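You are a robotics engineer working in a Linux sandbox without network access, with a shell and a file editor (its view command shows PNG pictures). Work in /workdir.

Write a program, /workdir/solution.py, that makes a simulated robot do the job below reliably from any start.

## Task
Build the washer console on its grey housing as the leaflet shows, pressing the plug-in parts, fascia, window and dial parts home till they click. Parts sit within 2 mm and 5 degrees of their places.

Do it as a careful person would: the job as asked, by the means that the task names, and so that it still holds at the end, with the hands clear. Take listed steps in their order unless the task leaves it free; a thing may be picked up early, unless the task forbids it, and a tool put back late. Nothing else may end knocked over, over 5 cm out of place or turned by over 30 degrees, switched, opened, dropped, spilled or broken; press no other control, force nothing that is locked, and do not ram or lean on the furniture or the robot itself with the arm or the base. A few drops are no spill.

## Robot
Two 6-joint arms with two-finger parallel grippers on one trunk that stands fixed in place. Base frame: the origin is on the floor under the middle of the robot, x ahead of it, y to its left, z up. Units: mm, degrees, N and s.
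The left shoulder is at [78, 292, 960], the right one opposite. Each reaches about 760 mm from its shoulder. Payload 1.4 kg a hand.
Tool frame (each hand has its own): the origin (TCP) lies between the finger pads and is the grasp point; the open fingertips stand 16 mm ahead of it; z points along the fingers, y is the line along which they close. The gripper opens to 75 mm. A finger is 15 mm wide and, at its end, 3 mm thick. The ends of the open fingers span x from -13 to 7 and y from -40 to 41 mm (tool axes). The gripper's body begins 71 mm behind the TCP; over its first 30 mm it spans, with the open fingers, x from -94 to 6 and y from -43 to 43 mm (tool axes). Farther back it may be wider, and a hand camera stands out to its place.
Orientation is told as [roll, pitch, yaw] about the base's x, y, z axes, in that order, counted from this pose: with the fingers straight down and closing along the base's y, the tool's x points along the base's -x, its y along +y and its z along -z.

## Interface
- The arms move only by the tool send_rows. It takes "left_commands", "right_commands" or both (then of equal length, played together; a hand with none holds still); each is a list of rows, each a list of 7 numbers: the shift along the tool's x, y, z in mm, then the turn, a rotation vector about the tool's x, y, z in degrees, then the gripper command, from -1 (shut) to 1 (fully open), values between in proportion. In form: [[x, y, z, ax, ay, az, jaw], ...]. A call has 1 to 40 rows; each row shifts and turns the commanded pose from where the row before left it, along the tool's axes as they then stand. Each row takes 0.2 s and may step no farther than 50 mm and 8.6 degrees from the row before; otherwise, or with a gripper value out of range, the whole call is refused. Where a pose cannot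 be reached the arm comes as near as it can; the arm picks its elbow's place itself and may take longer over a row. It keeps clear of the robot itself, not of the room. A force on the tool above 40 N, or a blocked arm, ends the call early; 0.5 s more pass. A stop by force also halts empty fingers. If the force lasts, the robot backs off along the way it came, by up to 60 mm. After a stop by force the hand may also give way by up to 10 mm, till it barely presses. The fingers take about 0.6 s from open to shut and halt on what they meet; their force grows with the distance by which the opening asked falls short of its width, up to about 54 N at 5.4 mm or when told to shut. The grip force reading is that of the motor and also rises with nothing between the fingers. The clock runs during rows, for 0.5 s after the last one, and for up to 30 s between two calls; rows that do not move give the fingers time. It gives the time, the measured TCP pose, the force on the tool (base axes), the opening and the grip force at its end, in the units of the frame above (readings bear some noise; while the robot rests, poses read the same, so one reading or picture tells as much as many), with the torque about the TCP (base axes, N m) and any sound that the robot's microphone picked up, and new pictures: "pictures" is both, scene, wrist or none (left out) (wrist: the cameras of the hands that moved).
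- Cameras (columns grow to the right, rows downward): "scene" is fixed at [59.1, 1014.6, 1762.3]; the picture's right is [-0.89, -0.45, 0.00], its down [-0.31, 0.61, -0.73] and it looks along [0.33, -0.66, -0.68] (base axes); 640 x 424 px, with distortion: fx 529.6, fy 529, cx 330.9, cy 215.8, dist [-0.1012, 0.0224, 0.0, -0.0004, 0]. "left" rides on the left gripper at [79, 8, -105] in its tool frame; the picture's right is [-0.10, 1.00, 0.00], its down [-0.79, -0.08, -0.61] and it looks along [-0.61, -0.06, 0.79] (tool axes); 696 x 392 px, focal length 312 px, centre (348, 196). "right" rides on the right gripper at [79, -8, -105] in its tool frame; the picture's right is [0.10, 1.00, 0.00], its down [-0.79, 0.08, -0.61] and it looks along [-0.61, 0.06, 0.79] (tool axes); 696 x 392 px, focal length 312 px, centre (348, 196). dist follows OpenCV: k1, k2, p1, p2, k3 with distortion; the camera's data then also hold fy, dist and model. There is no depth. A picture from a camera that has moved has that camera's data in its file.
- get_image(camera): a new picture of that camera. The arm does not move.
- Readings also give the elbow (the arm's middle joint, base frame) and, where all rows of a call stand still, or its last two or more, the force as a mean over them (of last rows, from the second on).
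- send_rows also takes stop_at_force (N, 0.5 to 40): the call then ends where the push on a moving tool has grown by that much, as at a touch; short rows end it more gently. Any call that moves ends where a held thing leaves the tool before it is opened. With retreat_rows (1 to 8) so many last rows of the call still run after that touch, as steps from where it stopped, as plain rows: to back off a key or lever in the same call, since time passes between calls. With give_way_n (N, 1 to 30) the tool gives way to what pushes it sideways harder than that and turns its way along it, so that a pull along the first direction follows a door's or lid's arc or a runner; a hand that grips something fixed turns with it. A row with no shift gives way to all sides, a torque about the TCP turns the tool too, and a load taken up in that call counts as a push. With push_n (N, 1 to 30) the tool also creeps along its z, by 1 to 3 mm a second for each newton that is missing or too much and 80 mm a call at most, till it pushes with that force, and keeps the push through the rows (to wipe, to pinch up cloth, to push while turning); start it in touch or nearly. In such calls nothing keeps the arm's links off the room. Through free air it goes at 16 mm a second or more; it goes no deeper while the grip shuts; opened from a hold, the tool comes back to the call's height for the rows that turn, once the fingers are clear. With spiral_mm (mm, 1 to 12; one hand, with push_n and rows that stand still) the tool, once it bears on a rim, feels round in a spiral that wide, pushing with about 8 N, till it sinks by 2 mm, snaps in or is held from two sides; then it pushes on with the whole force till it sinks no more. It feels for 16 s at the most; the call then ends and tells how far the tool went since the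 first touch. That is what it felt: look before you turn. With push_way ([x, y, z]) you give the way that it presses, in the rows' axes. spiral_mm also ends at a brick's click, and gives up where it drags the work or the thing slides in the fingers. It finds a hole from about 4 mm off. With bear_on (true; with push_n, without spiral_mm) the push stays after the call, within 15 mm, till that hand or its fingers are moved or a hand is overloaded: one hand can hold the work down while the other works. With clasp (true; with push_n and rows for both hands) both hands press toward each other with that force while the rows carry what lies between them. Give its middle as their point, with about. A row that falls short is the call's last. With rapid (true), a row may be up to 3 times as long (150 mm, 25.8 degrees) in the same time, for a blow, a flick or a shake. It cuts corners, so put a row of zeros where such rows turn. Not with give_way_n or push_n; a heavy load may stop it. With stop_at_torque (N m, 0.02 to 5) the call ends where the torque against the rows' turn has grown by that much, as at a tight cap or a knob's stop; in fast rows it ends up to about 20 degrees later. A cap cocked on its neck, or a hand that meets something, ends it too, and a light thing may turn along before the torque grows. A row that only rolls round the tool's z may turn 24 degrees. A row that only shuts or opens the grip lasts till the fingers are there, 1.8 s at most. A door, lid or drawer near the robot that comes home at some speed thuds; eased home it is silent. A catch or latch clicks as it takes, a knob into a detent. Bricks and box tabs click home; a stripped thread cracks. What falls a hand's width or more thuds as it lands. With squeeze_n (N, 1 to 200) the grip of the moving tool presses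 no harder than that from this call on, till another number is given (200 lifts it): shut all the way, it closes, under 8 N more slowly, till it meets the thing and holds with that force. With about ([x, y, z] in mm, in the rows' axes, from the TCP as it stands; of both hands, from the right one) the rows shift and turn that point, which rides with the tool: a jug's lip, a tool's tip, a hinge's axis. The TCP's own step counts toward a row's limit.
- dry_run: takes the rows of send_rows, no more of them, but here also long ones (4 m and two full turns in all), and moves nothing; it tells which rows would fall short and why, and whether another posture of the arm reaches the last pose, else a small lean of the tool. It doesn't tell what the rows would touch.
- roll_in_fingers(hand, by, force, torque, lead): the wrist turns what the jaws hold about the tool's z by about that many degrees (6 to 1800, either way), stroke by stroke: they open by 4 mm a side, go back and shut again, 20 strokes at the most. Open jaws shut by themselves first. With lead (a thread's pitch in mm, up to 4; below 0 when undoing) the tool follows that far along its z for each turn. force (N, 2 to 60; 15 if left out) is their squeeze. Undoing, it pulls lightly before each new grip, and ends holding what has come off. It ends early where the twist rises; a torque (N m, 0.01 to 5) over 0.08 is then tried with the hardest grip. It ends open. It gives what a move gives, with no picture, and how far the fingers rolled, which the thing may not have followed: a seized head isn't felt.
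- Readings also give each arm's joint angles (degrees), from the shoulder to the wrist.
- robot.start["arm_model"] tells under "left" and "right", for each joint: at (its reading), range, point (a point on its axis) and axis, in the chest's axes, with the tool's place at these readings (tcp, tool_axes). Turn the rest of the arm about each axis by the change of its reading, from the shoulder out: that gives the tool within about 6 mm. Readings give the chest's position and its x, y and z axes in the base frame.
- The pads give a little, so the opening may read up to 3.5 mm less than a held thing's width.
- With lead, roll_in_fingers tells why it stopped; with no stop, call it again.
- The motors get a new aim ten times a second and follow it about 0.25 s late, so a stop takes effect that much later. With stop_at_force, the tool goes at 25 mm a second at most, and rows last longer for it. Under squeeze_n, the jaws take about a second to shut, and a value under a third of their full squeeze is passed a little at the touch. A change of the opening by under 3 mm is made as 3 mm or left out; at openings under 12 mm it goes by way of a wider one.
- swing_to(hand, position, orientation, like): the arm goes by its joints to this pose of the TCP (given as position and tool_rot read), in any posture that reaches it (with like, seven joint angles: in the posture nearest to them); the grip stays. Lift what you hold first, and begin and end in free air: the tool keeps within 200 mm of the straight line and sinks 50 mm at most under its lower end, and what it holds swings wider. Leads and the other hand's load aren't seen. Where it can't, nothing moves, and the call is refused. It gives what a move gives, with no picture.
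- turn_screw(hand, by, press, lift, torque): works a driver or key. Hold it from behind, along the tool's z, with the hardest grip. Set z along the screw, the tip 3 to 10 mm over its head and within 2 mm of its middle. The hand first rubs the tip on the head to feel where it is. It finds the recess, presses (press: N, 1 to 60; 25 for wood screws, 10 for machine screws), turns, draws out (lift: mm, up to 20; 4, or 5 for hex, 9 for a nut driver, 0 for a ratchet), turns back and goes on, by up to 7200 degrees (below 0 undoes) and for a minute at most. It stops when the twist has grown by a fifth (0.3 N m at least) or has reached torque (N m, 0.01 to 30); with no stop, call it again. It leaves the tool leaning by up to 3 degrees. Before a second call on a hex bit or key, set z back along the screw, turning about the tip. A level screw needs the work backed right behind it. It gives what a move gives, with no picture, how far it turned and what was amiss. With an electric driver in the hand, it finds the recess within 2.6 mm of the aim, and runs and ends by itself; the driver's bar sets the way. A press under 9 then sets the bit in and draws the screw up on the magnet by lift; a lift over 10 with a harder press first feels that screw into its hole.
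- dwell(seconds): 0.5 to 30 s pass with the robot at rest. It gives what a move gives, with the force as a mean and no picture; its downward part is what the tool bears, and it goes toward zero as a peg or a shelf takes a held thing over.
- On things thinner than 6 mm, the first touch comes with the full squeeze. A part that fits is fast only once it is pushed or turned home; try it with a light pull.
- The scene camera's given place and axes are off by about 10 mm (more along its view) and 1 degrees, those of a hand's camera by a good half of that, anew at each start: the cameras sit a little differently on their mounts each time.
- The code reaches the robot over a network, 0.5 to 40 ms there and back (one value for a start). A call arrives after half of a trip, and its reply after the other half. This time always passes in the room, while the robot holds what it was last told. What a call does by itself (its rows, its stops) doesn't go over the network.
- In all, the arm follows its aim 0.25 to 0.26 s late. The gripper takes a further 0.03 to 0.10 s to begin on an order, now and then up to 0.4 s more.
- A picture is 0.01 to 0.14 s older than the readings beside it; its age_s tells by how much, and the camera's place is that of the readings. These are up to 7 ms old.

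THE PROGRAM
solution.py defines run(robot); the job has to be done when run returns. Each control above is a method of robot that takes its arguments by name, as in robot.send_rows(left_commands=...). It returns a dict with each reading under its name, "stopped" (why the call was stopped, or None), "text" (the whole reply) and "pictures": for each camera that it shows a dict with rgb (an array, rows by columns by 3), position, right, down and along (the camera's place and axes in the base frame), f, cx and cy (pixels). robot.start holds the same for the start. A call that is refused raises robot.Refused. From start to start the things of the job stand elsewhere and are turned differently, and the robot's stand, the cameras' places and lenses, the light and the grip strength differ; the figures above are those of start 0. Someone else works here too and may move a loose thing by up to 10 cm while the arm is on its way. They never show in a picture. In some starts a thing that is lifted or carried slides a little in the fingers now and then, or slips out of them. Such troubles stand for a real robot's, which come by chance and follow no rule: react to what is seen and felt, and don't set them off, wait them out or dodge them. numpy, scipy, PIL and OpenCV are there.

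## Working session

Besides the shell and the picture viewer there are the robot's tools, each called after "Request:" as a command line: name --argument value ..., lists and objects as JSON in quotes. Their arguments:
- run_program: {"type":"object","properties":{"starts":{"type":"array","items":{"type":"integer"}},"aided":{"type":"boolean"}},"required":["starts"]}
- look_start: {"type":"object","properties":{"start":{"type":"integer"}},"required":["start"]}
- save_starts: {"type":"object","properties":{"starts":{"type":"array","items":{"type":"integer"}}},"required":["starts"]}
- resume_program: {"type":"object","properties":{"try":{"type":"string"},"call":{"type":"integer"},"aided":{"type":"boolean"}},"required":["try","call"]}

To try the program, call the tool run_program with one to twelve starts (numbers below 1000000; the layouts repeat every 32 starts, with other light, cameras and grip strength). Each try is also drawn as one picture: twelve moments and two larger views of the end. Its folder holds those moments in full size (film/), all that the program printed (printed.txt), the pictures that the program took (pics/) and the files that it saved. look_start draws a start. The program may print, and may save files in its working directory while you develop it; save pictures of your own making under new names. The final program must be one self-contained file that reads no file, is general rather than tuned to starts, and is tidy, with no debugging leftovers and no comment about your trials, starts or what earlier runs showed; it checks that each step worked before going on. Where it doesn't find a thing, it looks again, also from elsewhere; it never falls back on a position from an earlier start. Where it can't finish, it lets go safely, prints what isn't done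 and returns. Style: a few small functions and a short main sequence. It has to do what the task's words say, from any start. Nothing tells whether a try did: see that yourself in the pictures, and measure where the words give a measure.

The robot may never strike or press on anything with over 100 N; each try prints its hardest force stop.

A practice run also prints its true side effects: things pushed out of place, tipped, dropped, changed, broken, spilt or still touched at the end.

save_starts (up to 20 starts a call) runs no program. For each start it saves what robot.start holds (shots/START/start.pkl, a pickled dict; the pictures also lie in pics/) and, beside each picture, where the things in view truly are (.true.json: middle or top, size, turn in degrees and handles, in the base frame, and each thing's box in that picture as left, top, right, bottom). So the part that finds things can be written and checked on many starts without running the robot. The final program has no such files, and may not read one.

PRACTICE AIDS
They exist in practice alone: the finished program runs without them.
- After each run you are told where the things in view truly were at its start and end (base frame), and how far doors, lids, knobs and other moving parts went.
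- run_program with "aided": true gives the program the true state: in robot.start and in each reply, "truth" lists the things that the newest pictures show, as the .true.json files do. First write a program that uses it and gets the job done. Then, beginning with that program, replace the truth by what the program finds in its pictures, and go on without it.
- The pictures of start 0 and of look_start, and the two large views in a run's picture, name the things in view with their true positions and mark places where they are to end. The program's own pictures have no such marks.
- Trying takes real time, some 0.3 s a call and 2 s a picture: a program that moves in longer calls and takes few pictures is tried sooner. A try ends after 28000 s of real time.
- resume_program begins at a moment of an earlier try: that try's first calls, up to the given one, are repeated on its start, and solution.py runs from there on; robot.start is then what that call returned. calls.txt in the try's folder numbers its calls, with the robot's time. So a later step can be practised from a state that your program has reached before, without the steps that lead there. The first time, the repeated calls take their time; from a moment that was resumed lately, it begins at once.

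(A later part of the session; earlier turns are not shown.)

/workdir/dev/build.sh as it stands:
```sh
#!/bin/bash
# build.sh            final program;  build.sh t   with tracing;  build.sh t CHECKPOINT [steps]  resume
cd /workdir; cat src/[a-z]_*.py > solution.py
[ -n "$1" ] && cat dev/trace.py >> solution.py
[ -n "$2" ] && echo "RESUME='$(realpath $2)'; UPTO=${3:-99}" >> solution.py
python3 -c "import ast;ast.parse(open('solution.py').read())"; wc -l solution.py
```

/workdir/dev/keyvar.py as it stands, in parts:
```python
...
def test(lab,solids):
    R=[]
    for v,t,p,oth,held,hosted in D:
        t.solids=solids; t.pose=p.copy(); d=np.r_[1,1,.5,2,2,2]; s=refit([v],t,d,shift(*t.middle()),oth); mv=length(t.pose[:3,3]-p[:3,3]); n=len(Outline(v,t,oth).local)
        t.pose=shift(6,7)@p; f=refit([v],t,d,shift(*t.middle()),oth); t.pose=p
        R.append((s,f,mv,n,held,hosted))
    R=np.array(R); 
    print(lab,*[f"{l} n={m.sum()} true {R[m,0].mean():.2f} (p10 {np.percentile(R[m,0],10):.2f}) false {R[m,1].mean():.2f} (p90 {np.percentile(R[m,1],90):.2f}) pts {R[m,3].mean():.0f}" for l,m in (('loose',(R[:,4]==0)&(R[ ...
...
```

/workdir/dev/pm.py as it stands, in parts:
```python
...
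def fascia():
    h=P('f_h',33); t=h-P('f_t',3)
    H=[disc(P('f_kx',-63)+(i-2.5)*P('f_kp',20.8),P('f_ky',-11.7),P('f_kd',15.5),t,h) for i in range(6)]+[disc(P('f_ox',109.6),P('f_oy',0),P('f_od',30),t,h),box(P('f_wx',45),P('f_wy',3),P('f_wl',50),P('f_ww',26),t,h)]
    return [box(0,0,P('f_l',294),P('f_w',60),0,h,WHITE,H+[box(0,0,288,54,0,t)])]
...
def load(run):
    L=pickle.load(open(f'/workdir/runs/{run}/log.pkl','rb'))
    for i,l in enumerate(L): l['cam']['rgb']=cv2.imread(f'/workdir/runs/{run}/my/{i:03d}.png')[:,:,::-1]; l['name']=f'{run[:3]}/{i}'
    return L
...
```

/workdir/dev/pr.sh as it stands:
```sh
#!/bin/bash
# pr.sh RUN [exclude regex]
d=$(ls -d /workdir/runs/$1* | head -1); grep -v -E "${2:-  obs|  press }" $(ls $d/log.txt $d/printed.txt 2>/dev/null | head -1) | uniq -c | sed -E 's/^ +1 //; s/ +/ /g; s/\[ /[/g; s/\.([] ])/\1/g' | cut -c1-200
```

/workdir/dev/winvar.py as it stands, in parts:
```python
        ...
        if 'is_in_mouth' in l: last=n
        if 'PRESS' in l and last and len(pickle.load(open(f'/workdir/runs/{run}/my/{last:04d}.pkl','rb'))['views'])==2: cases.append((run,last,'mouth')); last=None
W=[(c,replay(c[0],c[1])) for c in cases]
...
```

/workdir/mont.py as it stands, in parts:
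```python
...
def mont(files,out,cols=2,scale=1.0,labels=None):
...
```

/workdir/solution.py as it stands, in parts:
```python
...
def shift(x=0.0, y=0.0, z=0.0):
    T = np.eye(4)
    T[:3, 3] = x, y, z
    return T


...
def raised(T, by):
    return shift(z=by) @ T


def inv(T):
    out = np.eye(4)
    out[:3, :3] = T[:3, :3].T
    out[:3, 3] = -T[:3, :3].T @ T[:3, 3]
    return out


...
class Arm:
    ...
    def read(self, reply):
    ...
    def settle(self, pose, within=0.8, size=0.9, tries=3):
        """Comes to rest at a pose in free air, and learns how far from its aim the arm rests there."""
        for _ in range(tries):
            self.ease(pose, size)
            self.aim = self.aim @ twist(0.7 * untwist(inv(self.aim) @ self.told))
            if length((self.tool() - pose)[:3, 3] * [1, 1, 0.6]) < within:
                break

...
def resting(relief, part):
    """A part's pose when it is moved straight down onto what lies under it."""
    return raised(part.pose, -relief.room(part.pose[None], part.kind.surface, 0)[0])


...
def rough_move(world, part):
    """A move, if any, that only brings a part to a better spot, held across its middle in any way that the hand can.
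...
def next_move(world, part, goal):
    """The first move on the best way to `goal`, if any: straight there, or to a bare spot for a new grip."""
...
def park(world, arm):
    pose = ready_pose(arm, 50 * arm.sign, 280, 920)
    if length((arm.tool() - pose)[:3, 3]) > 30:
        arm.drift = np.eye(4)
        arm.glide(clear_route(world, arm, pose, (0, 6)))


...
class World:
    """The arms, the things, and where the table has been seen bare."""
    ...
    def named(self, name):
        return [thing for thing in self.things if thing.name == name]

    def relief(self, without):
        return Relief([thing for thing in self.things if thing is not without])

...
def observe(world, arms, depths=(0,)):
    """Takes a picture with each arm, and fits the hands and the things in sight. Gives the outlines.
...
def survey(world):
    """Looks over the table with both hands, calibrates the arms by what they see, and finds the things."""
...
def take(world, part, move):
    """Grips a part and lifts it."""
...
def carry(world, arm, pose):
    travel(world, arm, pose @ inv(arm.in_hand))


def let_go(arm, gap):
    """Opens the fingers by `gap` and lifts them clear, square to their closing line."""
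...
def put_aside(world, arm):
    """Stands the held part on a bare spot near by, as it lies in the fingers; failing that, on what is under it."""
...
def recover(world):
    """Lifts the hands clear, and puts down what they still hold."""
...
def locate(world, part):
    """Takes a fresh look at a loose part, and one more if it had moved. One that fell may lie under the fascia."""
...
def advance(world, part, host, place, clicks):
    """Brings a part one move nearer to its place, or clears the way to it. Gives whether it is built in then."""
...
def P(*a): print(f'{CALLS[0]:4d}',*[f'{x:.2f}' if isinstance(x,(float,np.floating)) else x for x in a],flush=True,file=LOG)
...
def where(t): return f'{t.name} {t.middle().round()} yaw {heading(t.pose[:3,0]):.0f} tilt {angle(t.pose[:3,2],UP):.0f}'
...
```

```bash
cd /workdir; dev/pr.sh 063_start26 | cut -c1-160 | head -30; dev/pr.sh 063_start26 | wc -l; sed -n '1025,1040p' runs/063_start26/calls.txt; grep -c dry_run runs/063_start26/calls.txt; ls runs/063_start26/my | head
```

```text
1033 # ['left hand out of reach, approached as far as the arm can: row 1 (row 1: joint 4 at its end (1 is at the shoulder); short by 25.0 mm and 6.0 degrees)']
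1033 TROUBLE a pose is out of reach [503 68 793] [503 69 793] [240 -515 920] route
1037 TROUBLE no clear way for the left arm [253 86 757] [510 77 808] [240 -515 920] route (row 1: joint 4 at its end (1 is at the shoulder); short by 224.0 mm a
1041 TROUBLE no clear way for the left arm [253 86 757] [490 94 845] [240 -515 920] route (row 1: joint 4 at its end (1 is at the shoulder); short by 224.0 mm a
1045 TROUBLE no clear way for the left arm [253 86 757] [545 54 832] [240 -515 920] route (row 1: joint 4 at its end (1 is at the shoulder); short by 224.0 mm a
1049 TROUBLE no clear way for the left arm [253 86 757] [530 183 866] [240 -515 920] route (row 1: joint 4 at its end (1 is at the shoulder); short by 224.0 mm 
1053 TROUBLE no clear way for the left arm [253 86 757] [450 34 866] [240 -515 920] route (row 1: joint 4 at its end (1 is at the shoulder); short by 224.0 mm a
1061 TROUBLE no clear way for the left arm [253 86 757] [240 514 920] [240 -515 920] route (row 1: joint 4 at its end (1 is at the shoulder); short by 224.0 mm 
1069 TROUBLE no clear way for the left arm [253 86 757] [240 514 920] [240 -515 920] route (row 1: joint 4 at its end (1 is at the shoulder); short by 224.0 mm 
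1069 TROUBLE no clear way for the right arm [240 -515 920] [504 66 841] [253 86 757] route route route route none
1077 TROUBLE no clear way for the left arm [253 86 757] [240 514 920] [240 -515 920] route (row 1: joint 4 at its end (1 is at the shoulder); short by 224.0 mm 
1085 TROUBLE no clear way for the left arm [253 86 757] [240 514 920] [240 -515 920] route (row 1: joint 4 at its end (1 is at the shoulder); short by 224.0 mm 
1085 TROUBLE no clear way for the right arm [240 -515 920] [492 -12 801] [253 86 757] route route route route none
1093 TROUBLE no clear way for the left arm [253 86 757] [240 514 920] [240 -515 920] route (row 1: joint 4 at its end (1 is at the shoulder); short by 224.0 mm 
1101 TROUBLE no clear way for the left arm [253 86 757] [240 514 920] [240 -515 920] route (row 1: joint 4 at its end (1 is at the shoulder); short by 224.0 mm 
1101 TROUBLE no clear way for the right arm [240 -515 920] [390 69 801] [253 86 757] route route route route none
1109 TROUBLE no clear way for the left arm [253 86 757] [240 514 920] [240 -515 920] route (row 1: joint 4 at its end (1 is at the shoulder); short by 224.0 mm 
1117 TROUBLE no clear way for the left arm [253 86 757] [240 514 920] [240 -515 920] route (row 1: joint 4 at its end (1 is at the shoulder); short by 224.0 mm 
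1117 TROUBLE no clear way for the right arm [240 -515 920] [498 84 841] [253 86 757] route route route route none
1125 TROUBLE no clear way for the left arm [253 86 757] [240 514 920] [240 -515 920] route (row 1: joint 4 at its end (1 is at the shoulder); short by 224.0 mm 
1133 TROUBLE no clear way for the left arm [253 86 757] [240 514 920] [240 -515 920] route (row 1: joint 4 at its end (1 is at the shoulder); short by 224.0 mm 
1137 TROUBLE no clear way for the right arm [240 -515 920] [483 -74 864] [253 86 757] route (row 2: the arm is stretched; short by 46.0 mm and 12.0 degrees; no 
1145 TROUBLE no clear way for the left arm [253 86 757] [240 514 920] [240 -515 920] route (row 1: joint 4 at its end (1 is at the shoulder); short by 224.0 mm 
1153 TROUBLE no clear way for the left arm [253 86 757] [240 514 920] [240 -515 920] route (row 1: joint 4 at its end (1 is at the shoulder); short by 224.0 mm 
1153 TROUBLE no clear way for the right arm [240 -515 920] [506 -23 835] [253 86 757] route route route route none
1157 TROUBLE no clear way for the left arm [253 86 757] [540 79 882] [240 -515 920] route (row 1: joint 4 at its end (1 is at the shoulder); short by 224.0 mm a
1161 TROUBLE no clear way for the left arm [253 86 757] [476 49 908] [240 -515 920] route (row 1: joint 4 at its end (1 is at the shoulder); short by 224.0 mm a
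1165 TROUBLE no clear way for the left arm [253 86 757] [474 183 926] [240 -515 920] route (row 1: joint 4 at its end (1 is at the shoulder); short by 224.0 mm 
1169 TROUBLE no clear way for the left arm [253 86 757] [549 85 882] [240 -515 920] route (row 1: joint 4 at its end (1 is at the shoulder); short by 224.0 mm a
1173 TROUBLE no clear way for the left arm [253 86 757] [349 82 945] [240 -515 920] route (row 1: joint 4 at its end (1 is at the shoulder); short by 224.0 mm a
886
1025 2046.4 s send_rows
1026 2046.7 s dry_run
1027 2048.7 s send_rows
1028 2048.9 s dry_run
1029 2049.8 s send_rows
1030 2050.5 s send_rows
1031 2051.4 s dry_run
1032 2053.3 s send_rows
1033 2054.1 s send_rows
1034 2054.3 s dry_run
1035 2054.3 s dry_run
1036 2054.4 s dry_run
1037 2054.4 s dry_run
1038 2054.6 s dry_run
1039 2054.7 s dry_run
1040 2054.7 s dry_run
4857ls: cannot access 'runs/063_start26/my': No such file or directory
```

View /workdir/runs/063_start26/film.png

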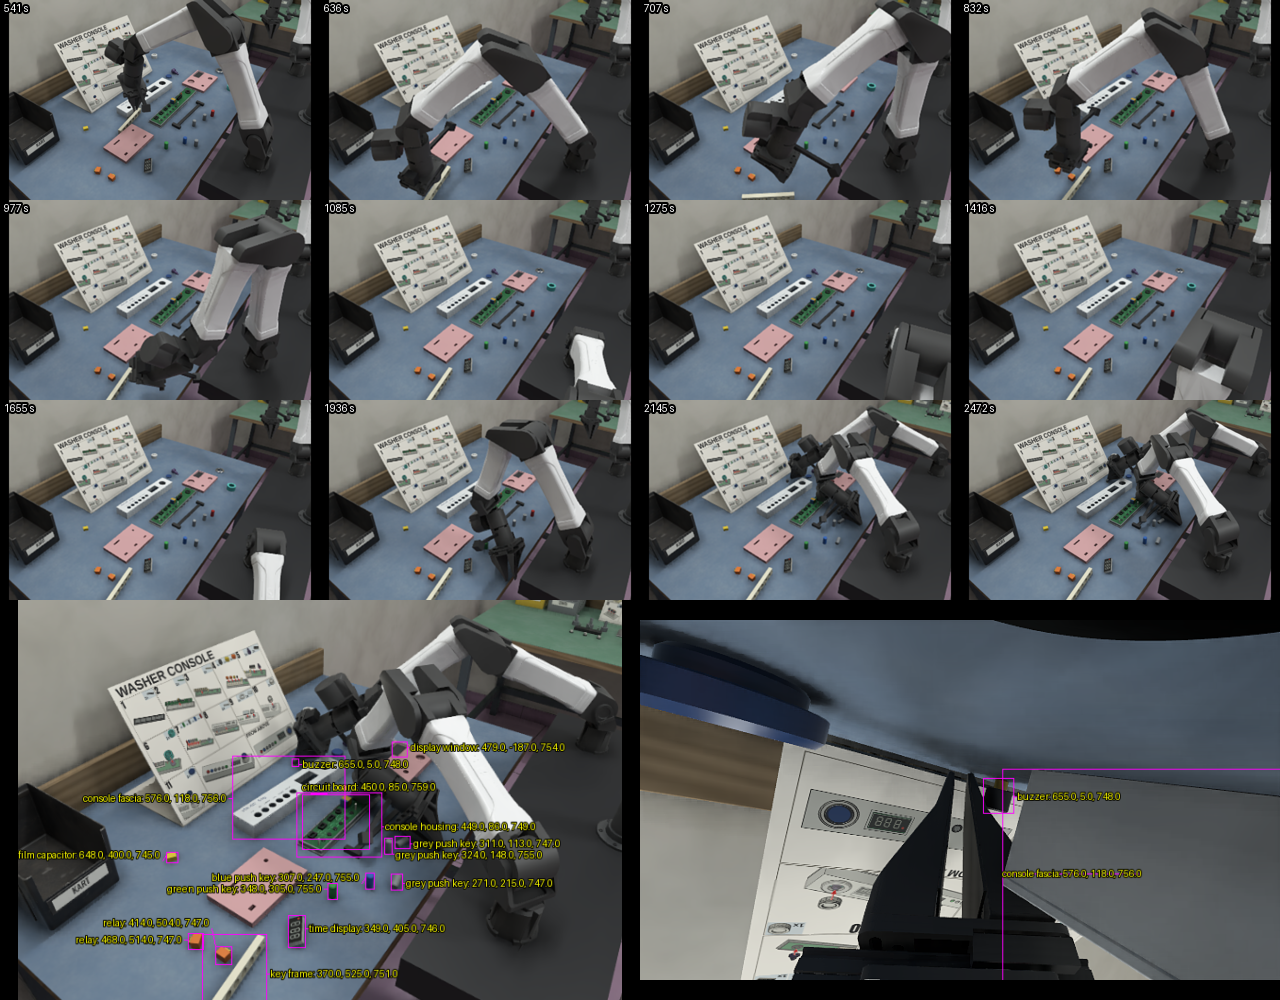

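```bash
cd /workdir; cat > dev/hidetest.py <<'EOF'
# dev only: lets a small part fall through the loose fascia's openings, then fetches it
def _run(robot):
    w=World(robot); survey(w); fascia=w.named('fascia')[0]
    for name,x in (('buzzer',110),('red key',46)):
        part=w.named(name)[0]
        try:
            locate(w,fascia); locate(w,part); m=rough_move(w,part)
            goal=fascia.pose@shift(x,0,38)
            m=next_move(w,part,goal); take(w,part,m); arm=m.arm
            up=raised(m.put,0) if m.final else None
            if up is None: put_aside(w,arm); NOTES.append('skip '+name); continue
            carry(w,arm,raised(up,15)); arm.settle(up@inv(arm.in_hand)); observe(w,[arm]); arm.settle(up@inv(arm.in_hand))
            part.pose,part.fallen=resting(w.relief(part),part),True; let_go(arm,9); P('DROPPED',where(part))
        except Trouble: recover(w); continue
        for _ in range(6):
            try:
                locate(w,part); m=next_move(w,part,w.named('housing')[0].pose@shift(0,0,30))
                if not m: advance(w,part,w.named('housing')[0],(0,0,30),None); continue
                take(w,part,m); put_aside(w,m.arm); NOTES.append('FETCHED '+name); break
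            except Trouble: recover(w)
            except Lost as e: NOTES.append('LOST '+str(e)); break
    for a in w.arms*2:
        with contextlib.suppress(Trouble): park(w,a)
EOF
dev/build.sh t; cat dev/hidetest.py >> solution.py
```

```text
2383 solution.py
```

Request:
run_program --starts '[2,12,26]' --aided true

```text
start 2: the program ran to its end; ended at 982 s after 405 calls; force stops 0; side effects: none; picture: runs/064_start2/film.png
truly, at the start (base frame, mm): console housing middle [423.0, -53.0, 749.0], turned -88.0 degrees; circuit board middle [297.0, -45.0, 763.0], turned -106.0 degrees; key frame middle [513.0, 264.0, 746.0], turned -86.0 degrees; red push key middle [572.0, 80.0, 755.0], turned 89.0 degrees; blue push key middle [277.0, 339.0, 755.0], turned 57.0 degrees; grey push key middle [569.0, 31.0, 755.0], turned 118.0 degrees; grey push key middle [422.0, -462.0, 755.0], turned 143.0 degrees; grey push key middle [201.0, 195.0, 755.0], turned 119.0 degrees; green push key middle [280.0, 147.0, 755.0], turned -112.0 degrees; light ring middle [504.0, -463.0, 751.0], turned 0.0 degrees; console fascia middle [505.0, -50.0, 756.0], turned -90.0 degrees; relay middle [207.0, 127.0, 747.0], turned 3.0 degrees; relay middle [446.0, 356.0, 747.0], turned 84.0 degrees; film capacitor middle [638.0, 218.0, 745.0], turned -140.0 degrees; buzzer middle [214.0, 273.0, 748.0], turned -145.0 degrees; time display middle [583.0, 328.0, 746.0], turned 109.0 degrees
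truly, at the end (base frame, mm): console housing middle [423.0, -53.0, 749.0], turned -88.0 degrees; circuit board middle [297.0, -45.0, 763.0], turned -106.0 degrees; key frame middle [513.0, 264.0, 746.0], turned -86.0 degrees; red push key middle [383.0, -431.0, 747.0], turned -31.0 degrees; blue push key middle [277.0, 339.0, 755.0], turned 57.0 degrees; grey push key middle [569.0, 31.0, 755.0], turned 118.0 degrees; grey push key middle [422.0, -462.0, 755.0], turned 143.0 degrees; grey push key middle [201.0, 195.0, 755.0], turned 119.0 degrees; green push key middle [280.0, 147.0, 755.0], turned -112.0 degrees; light ring middle [504.0, -463.0, 751.0], turned 0.0 degrees; console fascia middle [356.0, -501.0, 756.0], turned -26.0 degrees; relay middle [207.0, 127.0, 747.0], turned 3.0 degrees; relay middle [446.0, 356.0, 747.0], turned 84.0 degrees; film capacitor middle [638.0, 218.0, 745.0], turned -140.0 degrees; buzzer middle [511.0, -176.0, 748.0], turned 67.0 degrees; time display middle [583.0, 328.0, 746.0], turned 109.0 degrees
cpu 213 real 546 mem 786; FETCHED buzzer; FETCHED red key

start 12: the program ran to its end; ended at 874 s after 361 calls; force stops 0; side effects: none; picture: runs/064_start12/film.png
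truly, at the start (base frame, mm): console housing middle [446.0, 59.0, 749.0], turned -86.0 degrees; circuit board middle [249.0, -174.0, 751.0], turned 91.0 degrees; key frame middle [685.0, 357.0, 746.0], turned 122.0 degrees; red push key middle [613.0, 230.0, 755.0], turned -96.0 degrees; blue push key middle [314.0, 2.0, 755.0], turned -99.0 degrees; grey push key middle [604.0, 332.0, 755.0], turned 92.0 degrees; grey push key middle [605.0, -121.0, 755.0], turned 150.0 degrees; grey push key middle [253.0, 132.0, 755.0], turned -37.0 degrees; green push key middle [355.0, 250.0, 755.0], turned 93.0 degrees; light ring middle [328.0, -206.0, 751.0], turned 38.0 degrees; console fascia middle [543.0, 46.0, 756.0], turned -90.0 degrees; relay middle [663.0, 246.0, 747.0], turned -158.0 degrees; relay middle [298.0, 157.0, 747.0], turned 109.0 degrees; film capacitor middle [271.0, 95.0, 745.0], turned -83.0 degrees; buzzer middle [634.0, 137.0, 748.0], turned -67.0 degrees; time display middle [354.0, 399.0, 746.0], turned 3.0 degrees
truly, at the end (base frame, mm): console housing middle [446.0, 59.0, 749.0], turned -86.0 degrees; circuit board middle [249.0, -174.0, 751.0], turned 91.0 degrees; key frame middle [685.0, 357.0, 746.0], turned 122.0 degrees; red push key middle [559.0, 227.0, 755.0], turned -96.0 degrees; blue push key middle [314.0, 2.0, 755.0], turned -99.0 degrees; grey push key middle [604.0, 332.0, 755.0], turned 92.0 degrees; grey push key middle [605.0, -121.0, 755.0], turned 150.0 degrees; grey push key middle [253.0, 132.0, 755.0], turned -37.0 degrees; green push key middle [355.0, 250.0, 755.0], turned 93.0 degrees; light ring middle [328.0, -206.0, 751.0], turned 38.0 degrees; console fascia middle [400.0, -475.0, 756.0], turned 178.0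 degrees; relay middle [663.0, 246.0, 747.0], turned -158.0 degrees; relay middle [298.0, 157.0, 747.0], turned 109.0 degrees; film capacitor middle [271.0, 95.0, 745.0], turned -83.0 degrees; buzzer middle [549.0, -78.0, 748.0], turned -85.0 degrees; time display middle [354.0, 399.0, 746.0], turned 3.0 degrees
cpu 182 real 483 mem 752; 271 a pose is out of reach; FETCHED buzzer; skip red key

start 26: the program ran to its end; ended at 835 s after 368 calls; force stops 0; side effects: none; picture: runs/064_start26/film.png
truly, at the start (base frame, mm): console housing middle [478.0, 121.0, 749.0], turned -90.0 degrees; circuit board middle [378.0, 87.0, 763.0], turned -89.0 degrees; key frame middle [562.0, 396.0, 746.0], turned -97.0 degrees; red push key middle [291.0, 53.0, 755.0], turned 133.0 degrees; blue push key middle [307.0, 247.0, 755.0], turned -50.0 degrees; grey push key middle [268.0, 236.0, 755.0], turned 117.0 degrees; grey push key middle [324.0, 148.0, 755.0], turned -9.0 degrees; grey push key middle [306.0, 94.0, 755.0], turned -179.0 degrees; green push key middle [348.0, 305.0, 755.0], turned 102.0 degrees; light ring middle [302.0, -182.0, 751.0], turned 164.0 degrees; console fascia middle [570.0, 118.0, 756.0], turned -93.0 degrees; relay middle [414.0, 504.0, 747.0], turned 180.0 degrees; relay middle [468.0, 514.0, 747.0], turned -61.0 degrees; film capacitor middle [648.0, 400.0, 745.0], turned -125.0 degrees; buzzer middle [656.0, 5.0, 748.0], turned -12.0 degrees; time display middle [349.0, 405.0, 746.0], turned 125.0 degrees
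truly, at the end (base frame, mm): console housing middle [478.0, 121.0, 749.0], turned -90.0 degrees; circuit board middle [378.0, 87.0, 763.0], turned -89.0 degrees; key frame middle [562.0, 396.0, 746.0], turned -97.0 degrees; red push key middle [379.0, 450.0, 755.0], turned 111.0 degrees; blue push key middle [307.0, 247.0, 755.0], turned -50.0 degrees; grey push key middle [268.0, 236.0, 755.0], turned 117.0 degrees; grey push key middle [324.0, 148.0, 755.0], turned -9.0 degrees; grey push key middle [306.0, 94.0, 755.0], turned -179.0 degrees; green push key middle [348.0, 305.0, 755.0], turned 102.0 degrees; light ring middle [302.0, -182.0, 751.0], turned 164.0 degrees; console fascia middle [343.0, 522.0, 756.0], turned -122.0 degrees; relay middle [414.0, 504.0, 747.0], turned 180.0 degrees; relay middle [468.0, 514.0, 747.0], turned -61.0 degrees; buzzer middle [559.0, -48.0, 748.0], turned -10.0 degrees; time display middle [349.0, 405.0, 746.0], turned 125.0 degrees; display window middle [479.0, -188.0, 754.0], turned -91.0 degrees
cpu 172 real 460 mem 637; FETCHED buzzer; FETCHED red key
```

```bash
cd /workdir; dev/pr.sh 064_start26 | grep -E "DROP|SWEEP|found|MOVE|TROUBLE|taken" | head -40; dev/build.sh; awk 'length>120' solution.py | wc -l; python3 dev/unused.py; grep -n -i -E "start [0-9]|trial|earlier run|debug|TODO|print\(|open\(" solution.py; cp solution.py dev/sol_065.py; rm -rf dev/src7; cp -r src dev/src7
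```

```text
 71 found fascia [570 118 756] yaw -93 tilt 0 moved 0.2 0 best 0.69
 80 found buzzer [656 4 748] yaw -2 tilt 0 moved 0.3 0 best 0.55
 80 MOVE buzzer right w 14 cost 0.6 final leans 45 45
 100 taken w 12.70 in hand [2.1 0 0.9 -0.1 -2 0 ]
 111 DROPPED buzzer [566 7 748] yaw -63 tilt 0
 192 SWEEP 18
 224 found fascia [571 118 756] yaw -93 tilt 0 moved 1.2 0 best 0.69
 240 taken w 24.20 in hand [-0.9 0.4 -0.5 -0.1 -0.5 -0.1]
 261 found buzzer [565 7 748] yaw -63 tilt 0 moved 3.0 0 best 0.54
 261 MOVE buzzer left w 14 cost 0.1 final leans 30 30
 278 taken w 12.70 in hand [-0.6 -0 -1.1 -0.2 -2.6 0 ]
 297 found fascia [343 522 757] yaw -122 tilt 0 moved 1.5 0 best 0.69
 306 found red key [292 51 754] yaw 10 tilt 0 moved 1.4 0 best 0.64
 306 MOVE red key left w 14 cost 0.0 final leans 0 0
 321 taken w 12.70 in hand [-0.3 -0 -0.7 0.2 -1.6 0.1]
 332 DROPPED red key [319 483 754] yaw -137 tilt 0
 342 found red key [319 485 754] yaw -137 tilt 0 moved 2.7 0 best 0.38
 342 MOVE red key left w 14 cost 0.1 final leans 10 10
 357 taken w 12.70 in hand [-0.3 -0.1 -0.2 0.6 -1.1 0.1]
2270 solution.py
0
unused attr measured_at
shadows shift x
shadows shift y
shadows turn i
shadows box z0
shadows box i
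shadows box colour
shadows box x
shadows box y
shadows box z1
shadows disc z0
shadows disc colour
shadows disc x
shadows disc y
shadows disc across
shadows disc z1
shadows hull i
shadows hull colour
shadows cone z0
shadows cone i
shadows cone colour
shadows cone across
shadows cone z1
shadows cast colour
shadows socket x
shadows socket y
shadows tube z0
shadows tube z1
shadows tube colour
shadows board_solids x
shadows board_solids y
shadows housing_solids x
shadows fascia_solids x
shadows fascia_solids y
shadows frame_solids x
shadows display_solids x
shadows display_solids y
shadows plug_in colour
shadows lid colour
shadows key colour
shadows wedge x
shadows wedge y
shadows wedge colour
shadows finger_solids x
shadows finger_solids y
shadows finger_points x
shadows finger_points y
shadows finger_points i
shadows fit step
shadows joints x
shadows joints y
shadows joints across
shadows between step
shadows between i
shadows heights x
shadows heights y
shadows grasps x
shadows grasps y
shadows ways_to_hold i
shadows free_poses x
shadows free_poses y
shadows free_poses i
shadows places_aside i
shadows pinches x
shadows pinches y
shadows way_to_drag step
shadows clear_route step
shadows viewpoints x
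shadows viewpoints y
shadows viewpoints across
long observe 27
shadows blobs i
shadows align step
shadows candidates colour
shadows likely_poses step
shadows likely_poses i
shadows best_pose i
shadows search_once name
shadows search name
shadows survey name
shadows sweep x
shadows sweep y
shadows check_load x
long fit_in 26
shadows install name
shadows run step
shadows __init__ disc
shadows __init__ colour
shadows _rims x
shadows _rims y
shadows edges x
shadows edges y
shadows __init__ x
shadows __init__ y
shadows __init__ colour
shadows tilted x
shadows tilted y
shadows __init__ name
shadows __init__ colour
shadows keep name
shadows met_at across
shadows nudge step
shadows send step
shadows move step
shadows shake i
shadows named name
shadows tools step
shadows nudge step
shadows motions step
shadows motions i
shadows add colour
shadows gain colour
shadows match colour
2266:        print(f"Stopped: {trouble}. Not built in: {', '.join(step[0] for step in to_do)}.")
```

Request:
run_program --starts '[128,129,130,131]'

```text
start 128: the program ran to its end; ended at 3486 s after 1563 calls; force stops 1, the hardest at 40 N; side effects: none; picture: runs/065_start128/film.png
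truly, at the start (base frame, mm): console housing middle [525.0, 98.0, 749.0], turned -92.0 degrees; circuit board middle [421.0, 101.0, 763.0], turned -99.0 degrees; key frame middle [644.0, 387.0, 746.0], turned 55.0 degrees; red push key middle [322.0, 87.0, 755.0], turned 20.0 degrees; blue push key middle [320.0, 34.0, 755.0], turned -145.0 degrees; grey push key middle [299.0, -25.0, 755.0], turned 16.0 degrees; grey push key middle [637.0, -159.0, 755.0], turned 135.0 degrees; grey push key middle [314.0, 152.0, 755.0], turned -109.0 degrees; green push key middle [307.0, 203.0, 755.0], turned 119.0 degrees; light ring middle [464.0, -297.0, 751.0], turned -50.0 degrees; console fascia middle [639.0, 110.0, 756.0], turned -86.0 degrees; relay middle [320.0, 255.0, 747.0], turned 159.0 degrees; relay middle [347.0, 299.0, 747.0], turned 139.0 degrees; film capacitor middle [582.0, 519.0, 745.0], turned 115.0 degrees; buzzer middle [403.0, 273.0, 748.0], turned 99.0 degrees; time display middle [429.0, 363.0, 746.0], turned 144.0 degrees
truly, at the end (base frame, mm): console housing middle [535.0, 98.0, 749.0], turned -94.0 degrees; circuit board middle [534.0, 98.0, 759.0], turned -94.0 degrees; red push key middle [531.0, 215.0, 768.0], turned -15.0 degrees; blue push key middle [530.0, 193.0, 768.0], turned 75.0 degrees; grey push key middle [529.0, 172.0, 768.0], turned 75.0 degrees; grey push key middle [525.0, 131.0, 768.0], turned 177.0 degrees; grey push key middle [527.0, 151.0, 768.0], turned -58.0 degrees; green push key middle [524.0, 110.0, 768.0], turned 176.0 degrees; light ring middle [527.0, -12.0, 761.0], turned -74.0 degrees; console fascia middle [535.0, 98.0, 761.0], turned -94.0 degrees; time display middle [531.0, 52.0, 764.0], turned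 -94.0 degrees; display window middle [531.0, 53.0, 779.0], turned 86.0 degrees; dial bezel middle [527.0, -11.0, 779.0], turned 23.0 degrees; programme grip middle [526.0, -12.0, 794.0], turned 179.0 degrees; centre cap middle [526.0, -12.0, 805.0], turned -20.0 degrees; plug-in parts holder middle [520.0, 362.0, 746.0], turned -90.0 degrees

start 129: the program ran to its end; ended at 3149 s after 1382 calls; force stops 0; side effects: none; picture: runs/065_start129/film.png
truly, at the start (base frame, mm): console housing middle [410.0, 0.0, 749.0], turned -90.0 degrees; circuit board middle [315.0, 0.0, 763.0], turned -90.0 degrees; key frame middle [540.0, 266.0, 746.0], turned -105.0 degrees; red push key middle [243.0, -179.0, 755.0], turned 113.0 degrees; blue push key middle [218.0, -269.0, 755.0], turned -95.0 degrees; grey push key middle [586.0, 17.0, 755.0], turned -54.0 degrees; grey push key middle [207.0, 159.0, 755.0], turned 65.0 degrees; grey push key middle [255.0, 19.0, 755.0], turned -30.0 degrees; green push key middle [359.0, -21.0, 755.0], turned 96.0 degrees; light ring middle [534.0, -303.0, 751.0], turned 24.0 degrees; console fascia middle [490.0, -14.0, 756.0], turned -89.0 degrees; relay middle [611.0, 236.0, 747.0], turned -3.0 degrees; relay middle [321.0, 203.0, 747.0], turned -22.0 degrees; film capacitor middle [207.0, 57.0, 745.0], turned 56.0 degrees; buzzer middle [588.0, 78.0, 748.0], turned -117.0 degrees; time display middle [502.0, 404.0, 746.0], turned -48.0 degrees
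truly, at the end (base frame, mm): console housing middle [416.0, 0.0, 749.0], turned -91.0 degrees; red push key middle [406.0, 116.0, 768.0], turned 130.0 degrees; blue push key middle [406.0, 95.0, 768.0], turned -157.0 degrees; grey push key middle [405.0, 32.0, 768.0], turned -116.0 degrees; grey push key middle [405.0, 53.0, 768.0], turned -40.0 degrees; grey push key middle [405.0, 74.0, 768.0], turned -150.0 degrees; green push key middle [405.0, 11.0, 768.0], turned 131.0 degrees; light ring middle [414.0, -110.0, 761.0], turned -155.0 degrees; console fascia middle [416.0, 0.0, 761.0], turned -91.0 degrees; time display middle [415.0, -46.0, 764.0], turned -91.0 degrees; display window middle [415.0, -46.0, 779.0], turned -91.0 degrees; dial bezel middle [414.0, -110.0, 779.0], turned 45.0 degrees; programme grip middle [415.0, -110.0, 794.0], turned 16.0 degrees; centre cap middle [415.0, -110.0, 805.0], turned 112.0 degrees; trim holder middle [349.0, -253.0, 746.0], turned -102.0 degrees; plug-in parts holder middle [420.0, 262.0, 746.0], turned -90.0 degrees

start 130: the program ran to its end; ended at 3205 s after 1452 calls; force stops 0; side effects: none; picture: runs/065_start130/film.png
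truly, at the start (base frame, mm): console housing middle [423.0, -53.0, 749.0], turned -88.0 degrees; circuit board middle [297.0, -44.0, 763.0], turned -106.0 degrees; key frame middle [512.0, 264.0, 746.0], turned -86.0 degrees; red push key middle [572.0, 80.0, 755.0], turned 89.0 degrees; blue push key middle [277.0, 339.0, 755.0], turned 57.0 degrees; grey push key middle [569.0, 31.0, 755.0], turned 118.0 degrees; grey push key middle [422.0, -462.0, 755.0], turned 143.0 degrees; grey push key middle [201.0, 195.0, 755.0], turned 119.0 degrees; green push key middle [280.0, 147.0, 755.0], turned -112.0 degrees; light ring middle [504.0, -463.0, 751.0], turned 0.0 degrees; console fascia middle [505.0, -50.0, 756.0], turned -90.0 degrees; relay middle [207.0, 127.0, 747.0], turned 3.0 degrees; relay middle [446.0, 356.0, 747.0], turned 84.0 degrees; film capacitor middle [638.0, 218.0, 745.0], turned -140.0 degrees; buzzer middle [214.0, 273.0, 748.0], turned -145.0 degrees; time display middle [583.0, 328.0, 746.0], turned 109.0 degrees
truly, at the end (base frame, mm): console housing middle [426.0, -55.0, 749.0], turned -89.0 degrees; red push key middle [412.0, 61.0, 768.0], turned 134.0 degrees; blue push key middle [413.0, 40.0, 768.0], turned -64.0 degrees; grey push key middle [413.0, 19.0, 768.0], turned 14.0 degrees; green push key middle [414.0, -44.0, 768.0], turned 11.0 degrees; light ring middle [428.0, -165.0, 761.0], turned -163.0 degrees; console fascia middle [426.0, -55.0, 761.0], turned -89.0 degrees; time display middle [427.0, -101.0, 764.0], turned -89.0 degrees; display window middle [427.0, -101.0, 779.0], turned -89.0 degrees; dial bezel middle [429.0, -165.0, 779.0], turned -131.0 degrees; programme grip middle [428.0, -165.0, 794.0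], turned 87.0 degrees; centre cap middle [428.0, -165.0, 805.0], turned -157.0 degrees; trim holder middle [451.0, -318.0, 746.0], turned -98.0 degrees; plug-in parts holder middle [420.0, 212.0, 746.0], turned -90.0 degrees; red tape gun middle [379.0, 854.0, 769.0], turned 10.0 degrees

start 131: the program ran to its end; ended at 3539 s after 1603 calls; force stops 0; side effects: none; picture: runs/065_start131/film.png
truly, at the start (base frame, mm): console housing middle [465.0, -86.0, 749.0], turned -91.0 degrees; circuit board middle [379.0, -108.0, 763.0], turned -95.0 degrees; key frame middle [730.0, 189.0, 746.0], turned -179.0 degrees; red push key middle [286.0, -251.0, 755.0], turned -63.0 degrees; grey push key middle [251.0, -105.0, 755.0], turned -14.0 degrees; grey push key middle [287.0, -206.0, 755.0], turned 30.0 degrees; grey push key middle [307.0, -5.0, 755.0], turned 93.0 degrees; green push key middle [251.0, -1.0, 755.0], turned 44.0 degrees; light ring middle [546.0, -511.0, 751.0], turned -79.0 degrees; console fascia middle [555.0, -100.0, 756.0], turned -90.0 degrees; relay middle [375.0, 257.0, 752.0], turned 175.0 degrees; relay middle [283.0, 147.0, 747.0], turned 156.0 degrees; film capacitor middle [508.0, 308.0, 745.0], turned -121.0 degrees; buzzer middle [618.0, -98.0, 748.0], turned 34.0 degrees; time display middle [559.0, 147.0, 746.0], turned 98.0 degrees; selector rotor middle [623.0, -208.0, 750.0], turned -87.0 degrees
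truly, at the end (base frame, mm): console housing middle [471.0, -85.0, 749.0], turned -91.0 degrees; red push key middle [462.0, 31.0, 768.0], turned -105.0 degrees; blue push key middle [461.0, 10.0, 768.0], turned -92.0 degrees; grey push key middle [461.0, -11.0, 768.0], turned -78.0 degrees; grey push key middle [461.0, -32.0, 768.0], turned -16.0 degrees; grey push key middle [460.0, -53.0, 768.0], turned 161.0 degrees; green push key middle [460.0, -74.0, 768.0], turned -17.0 degrees; console fascia middle [471.0, -85.0, 761.0], turned -91.0 degrees; time display middle [470.0, -132.0, 764.0], turned -92.0 degrees; display window middle [470.0, -131.0, 779.0], turned 88.0 degrees; dial bezel middle [468.0, -195.0, 779.0], turned -165.0 degrees; programme grip middle [469.0, -196.0, 794.0], turned 88.0 degrees; centre cap middle [469.0, -196.0, 805.0], turned 119.0 degrees; trim holder middle [425.0, -406.0, 746.0], turned -101.0 degrees; plug-in parts holder middle [413.0, 166.0, 746.0], turned -100.0 degrees
```

```bash
cd /workdir; for s in 128 129 130 131; do echo "== $s: $(cat runs/065_start$s/printed.txt | head -3)"; ls runs/065_start$s | tr '\n' ' '; done; ls runs/065_start130/film; head -3 runs/065_start128/calls.txt; grep -v -E "dry_run$|send_rows$" runs/065_start128/calls.txt | head
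```

```text
== 128: 
calls.txt film film.png pics printed.txt solution.py == 129: 
calls.txt film film.png pics printed.txt solution.py == 130: 
calls.txt film film.png pics printed.txt solution.py == 131: 
calls.txt film film.png pics printed.txt solution.py 00_0s.png
01_57s.png
02_161s.png
03_263s.png
04_430s.png
05_835s.png
06_1034s.png
07_1430s.png
08_1766s.png
09_2177s.png
10_2986s.png
11_3205s.png
1 0.5 s dry_run
2 6.6 s send_rows
3 6.8 s dry_run
```

View /workdir/runs/065_start130/film.png

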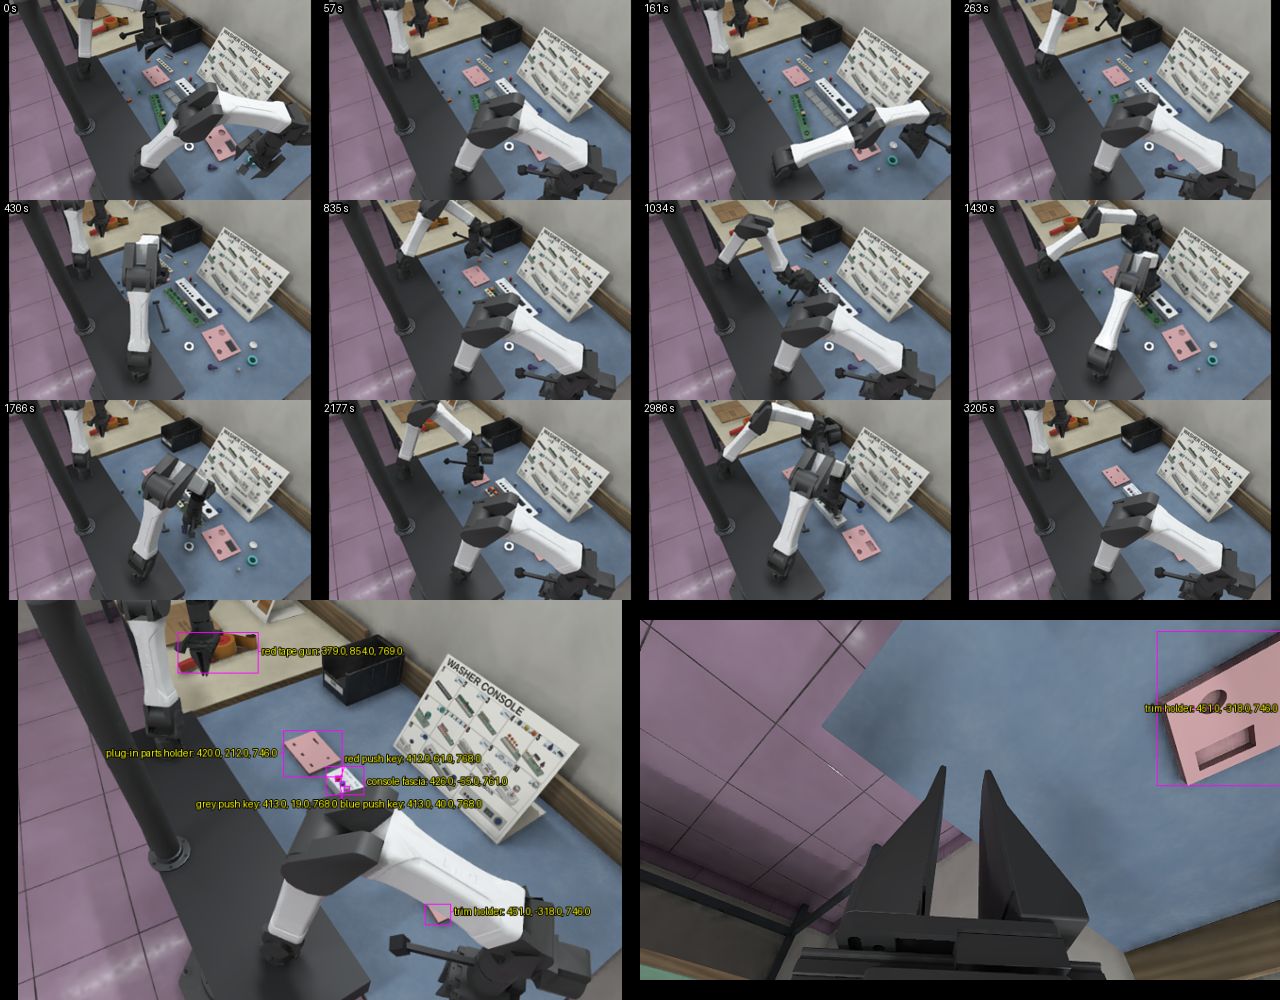

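```bash
cd /workdir; cat mont.py; ls runs/065_start130/pics | tail -8; ls runs/065_start130/pics/*.png | wc -l; cat runs/065_start130/pics/$(ls runs/065_start130/pics | grep json | tail -1) | head -c 900
```

```text
import sys,cv2,numpy as np
def mont(files,out,cols=2,scale=1.0,labels=None):
    ims=[cv2.imread(f) if isinstance(f,str) else f for f in files]
    ims=[cv2.resize(i,None,fx=scale,fy=scale,interpolation=cv2.INTER_CUBIC if scale>1 else cv2.INTER_AREA) for i in ims]
    h=max(i.shape[0] for i in ims); w=max(i.shape[1] for i in ims)
    rows=(len(ims)+cols-1)//cols
    M=np.zeros((rows*h,cols*w,3),np.uint8)
    for k,i in enumerate(ims):
        i=i.copy()
        lab=labels[k] if labels else (files[k][-28:] if isinstance(files[k],str) else str(k))
        cv2.putText(i,lab,(3,12),cv2.FONT_HERSHEY_SIMPLEX,0.4,(0,255,255),1)
        M[k//cols*h:k//cols*h+i.shape[0],k%cols*w:k%cols*w+i.shape[1]]=i
    cv2.imwrite(out,M)
if __name__=='__main__':
    mont(sys.argv[4:],sys.argv[1],int(sys.argv[2]),float(sys.argv[3]))
991_right.json
991_right.png
994_left.json
994_left.png
995_right.json
995_right.png
999_left.json
999_left.png
407
{"position": [297.3, 32.5, 877.1], "right": [-0.1966, 0.9802, 0.0258], "down": [0.4586, 0.0686, 0.886], "along": [0.8667, 0.186, -0.463], "f": 312.3, "cx": 348.0, "cy": 196.0, "age_s": 0.021}
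```

```bash
cd /workdir; cat > dev/endview.py <<'EOF'
# endview.py OUT run:x,y ...  -> for each try, the console before the fascia goes on and at the end (hand cameras)
import sys,glob,json,os,cv2,numpy as np
sys.path.insert(0,'/workdir'); from mont import mont
def project(c,p):
    d=np.array(p,float)-c['position']; z=d@c['along']; return np.array([c['cx']+c['f']*(d@c['right'])/z,c['cy']+c['f']*(d@c['down'])/z]),z
ims=[];labs=[]
for a in sys.argv[2:]:
    run,xy=a.split(':'); x,y=map(float,xy.split(',')); d=glob.glob(f'/workdir/runs/{run}')[0]
    fs=sorted((f for f in glob.glob(d+'/pics/*.png') if 'scene' not in f),key=lambda f:int(os.path.basename(f).split('_')[0]))
    rows=[]
    for f in fs:
        c=json.load(open(f[:-4]+'.json')); P=[project(c,(x,y+k,770)) for k in(-140,0,140)]
        if all(z>40 and 0<p[0]<696 and 0<p[1]<330 for p,z in P):
            im=cv2.imread(f); lo=np.min([p for p,_ in P],0)-45; hi=np.max([p for p,_ in P],0)+45
            pts=[project(c,(x+8,y+k,762))[0].astype(int).clip(0,[695,391]) for k in range(-90,130,6)]
            green=np.mean([im[v,u][1]>1.2*im[v,u][2] and im[v,u][1]>1.15*im[v,u][0] for u,v in pts])
            rows.append((int(os.path.basename(f).split('_')[0]),im,lo.clip(0).astype(int),hi.astype(int),green))
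    def cut(r):
        im=r[1][r[2][1]:r[3][1],r[2][0]:r[3][0]]; s=min(480/im.shape[1],260/im.shape[0]); return cv2.resize((255*(im/255)**.75).astype(np.uint8),None,fx=s,fy=s,interpolation=cv2.INTER_CUBIC)
    open_=[r for r in rows if r[4]>0.08]
    for r in [open_[-2] if len(open_)>1 else rows[0],open_[-1] if open_ else rows[0],rows[-1]]: ims.append(cut(r)); labs.append(f'{run} {r[0]}')
mont(ims,sys.argv[1],3,1,labs)
EOF
python3 dev/endview.py v/end1.png 065_start128:535,98 065_start129:416,0 065_start130:426,-55 065_start131:471,-85
```

```text
(no output)
```

View /workdir/v/end1.png

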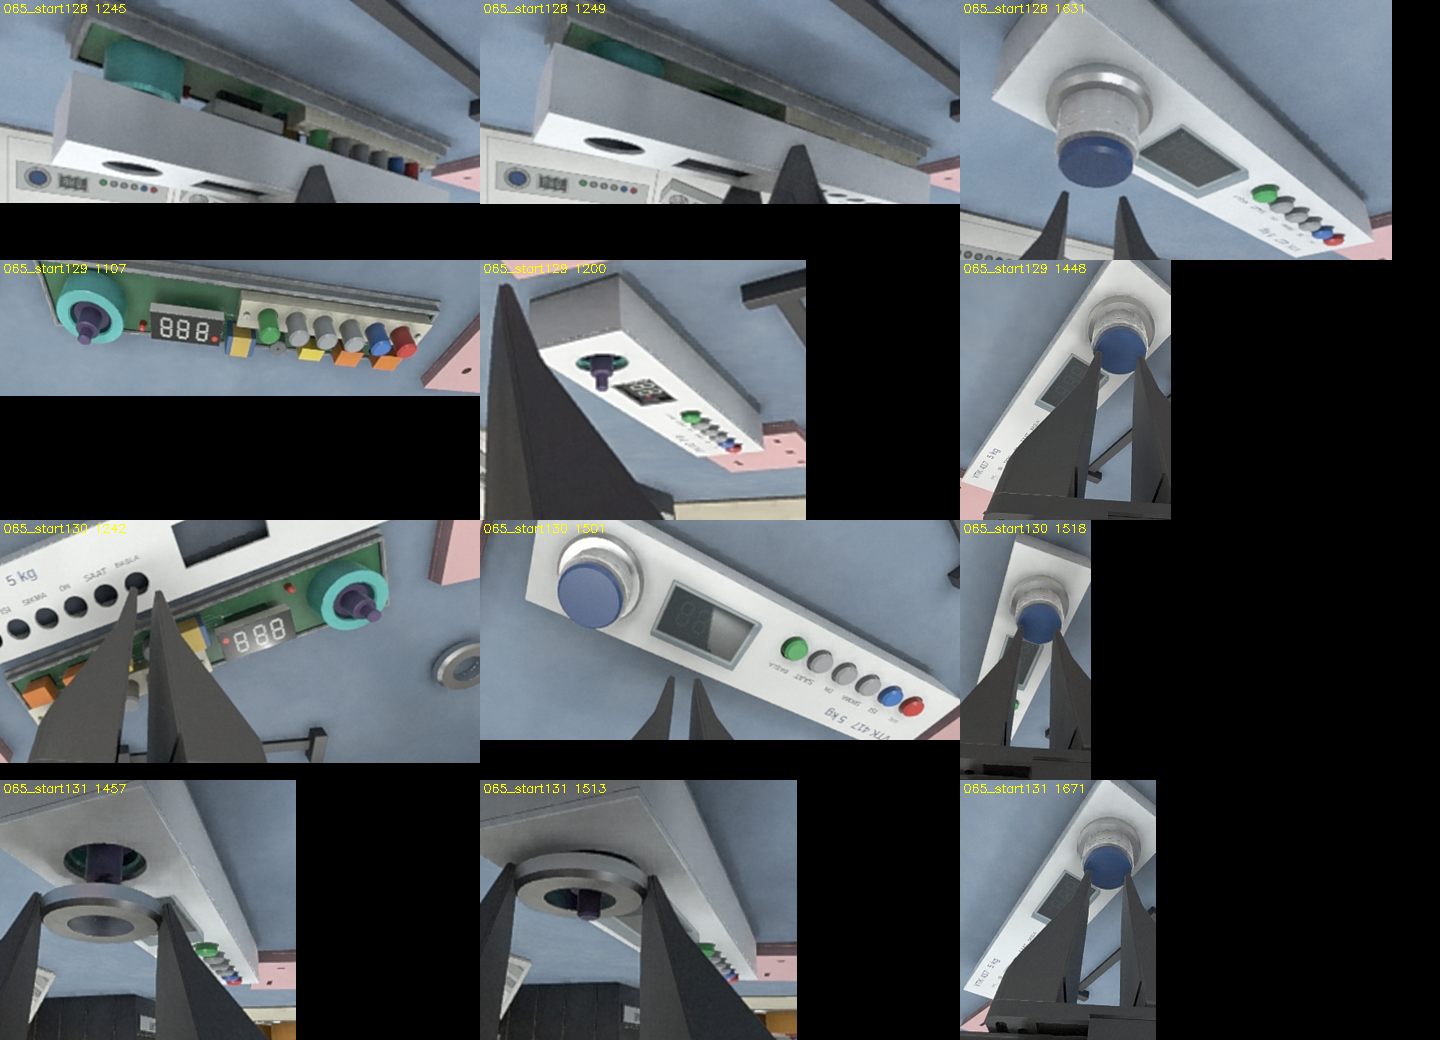

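```bash
cd /workdir; python3 - <<'EOF'
s=open('dev/endview.py').read()
a=s.index("            pts=["); b=s.index("            rows.append")
s=s[:a]+"""            def like(p,test):
                u,v=project(c,p)[0].astype(int).clip(6,[689,385]); w=im[v-5:v+6,u-5:u+6].astype(float).reshape(-1,3).T; return test(*w).mean()
            orange=lambda b,g,r:(r>1.35*g)&(g>1.3*b); teal=lambda b,g,r:(g>1.35*r)&(b>1.3*r)&(g>.9*b)
            green=min(like((x+12,y+118,776),orange),like((x+12,y+84,776),orange),max(like((x+dx,y-110+dy,770),teal) for dx,dy in((-17,0),(17,0),(0,17),(0,-17))))
"""+s[b:]
s=s.replace("open_[-2] if len(open_)>1 else rows[0],open_[-1] if open_ else rows[0],rows[-1]","max(open_[-12:-3] or rows[:1],key=lambda r:r[4]),max(open_[-3:] or rows[:1],key=lambda r:r[4]),min(rows[-8:],key=lambda r:(r[1][r[2][1]:r[3][1],r[2][0]:r[3][0]].max(-1)<60).mean())")
open('dev/endview.py','w').write(s)
EOF
python3 dev/endview.py v/end1.png 065_start128:535,98 065_start129:416,0 065_start130:426,-55 065_start131:471,-85; cmp solution.py dev/sol_065.py
```

```text
(no output)
```

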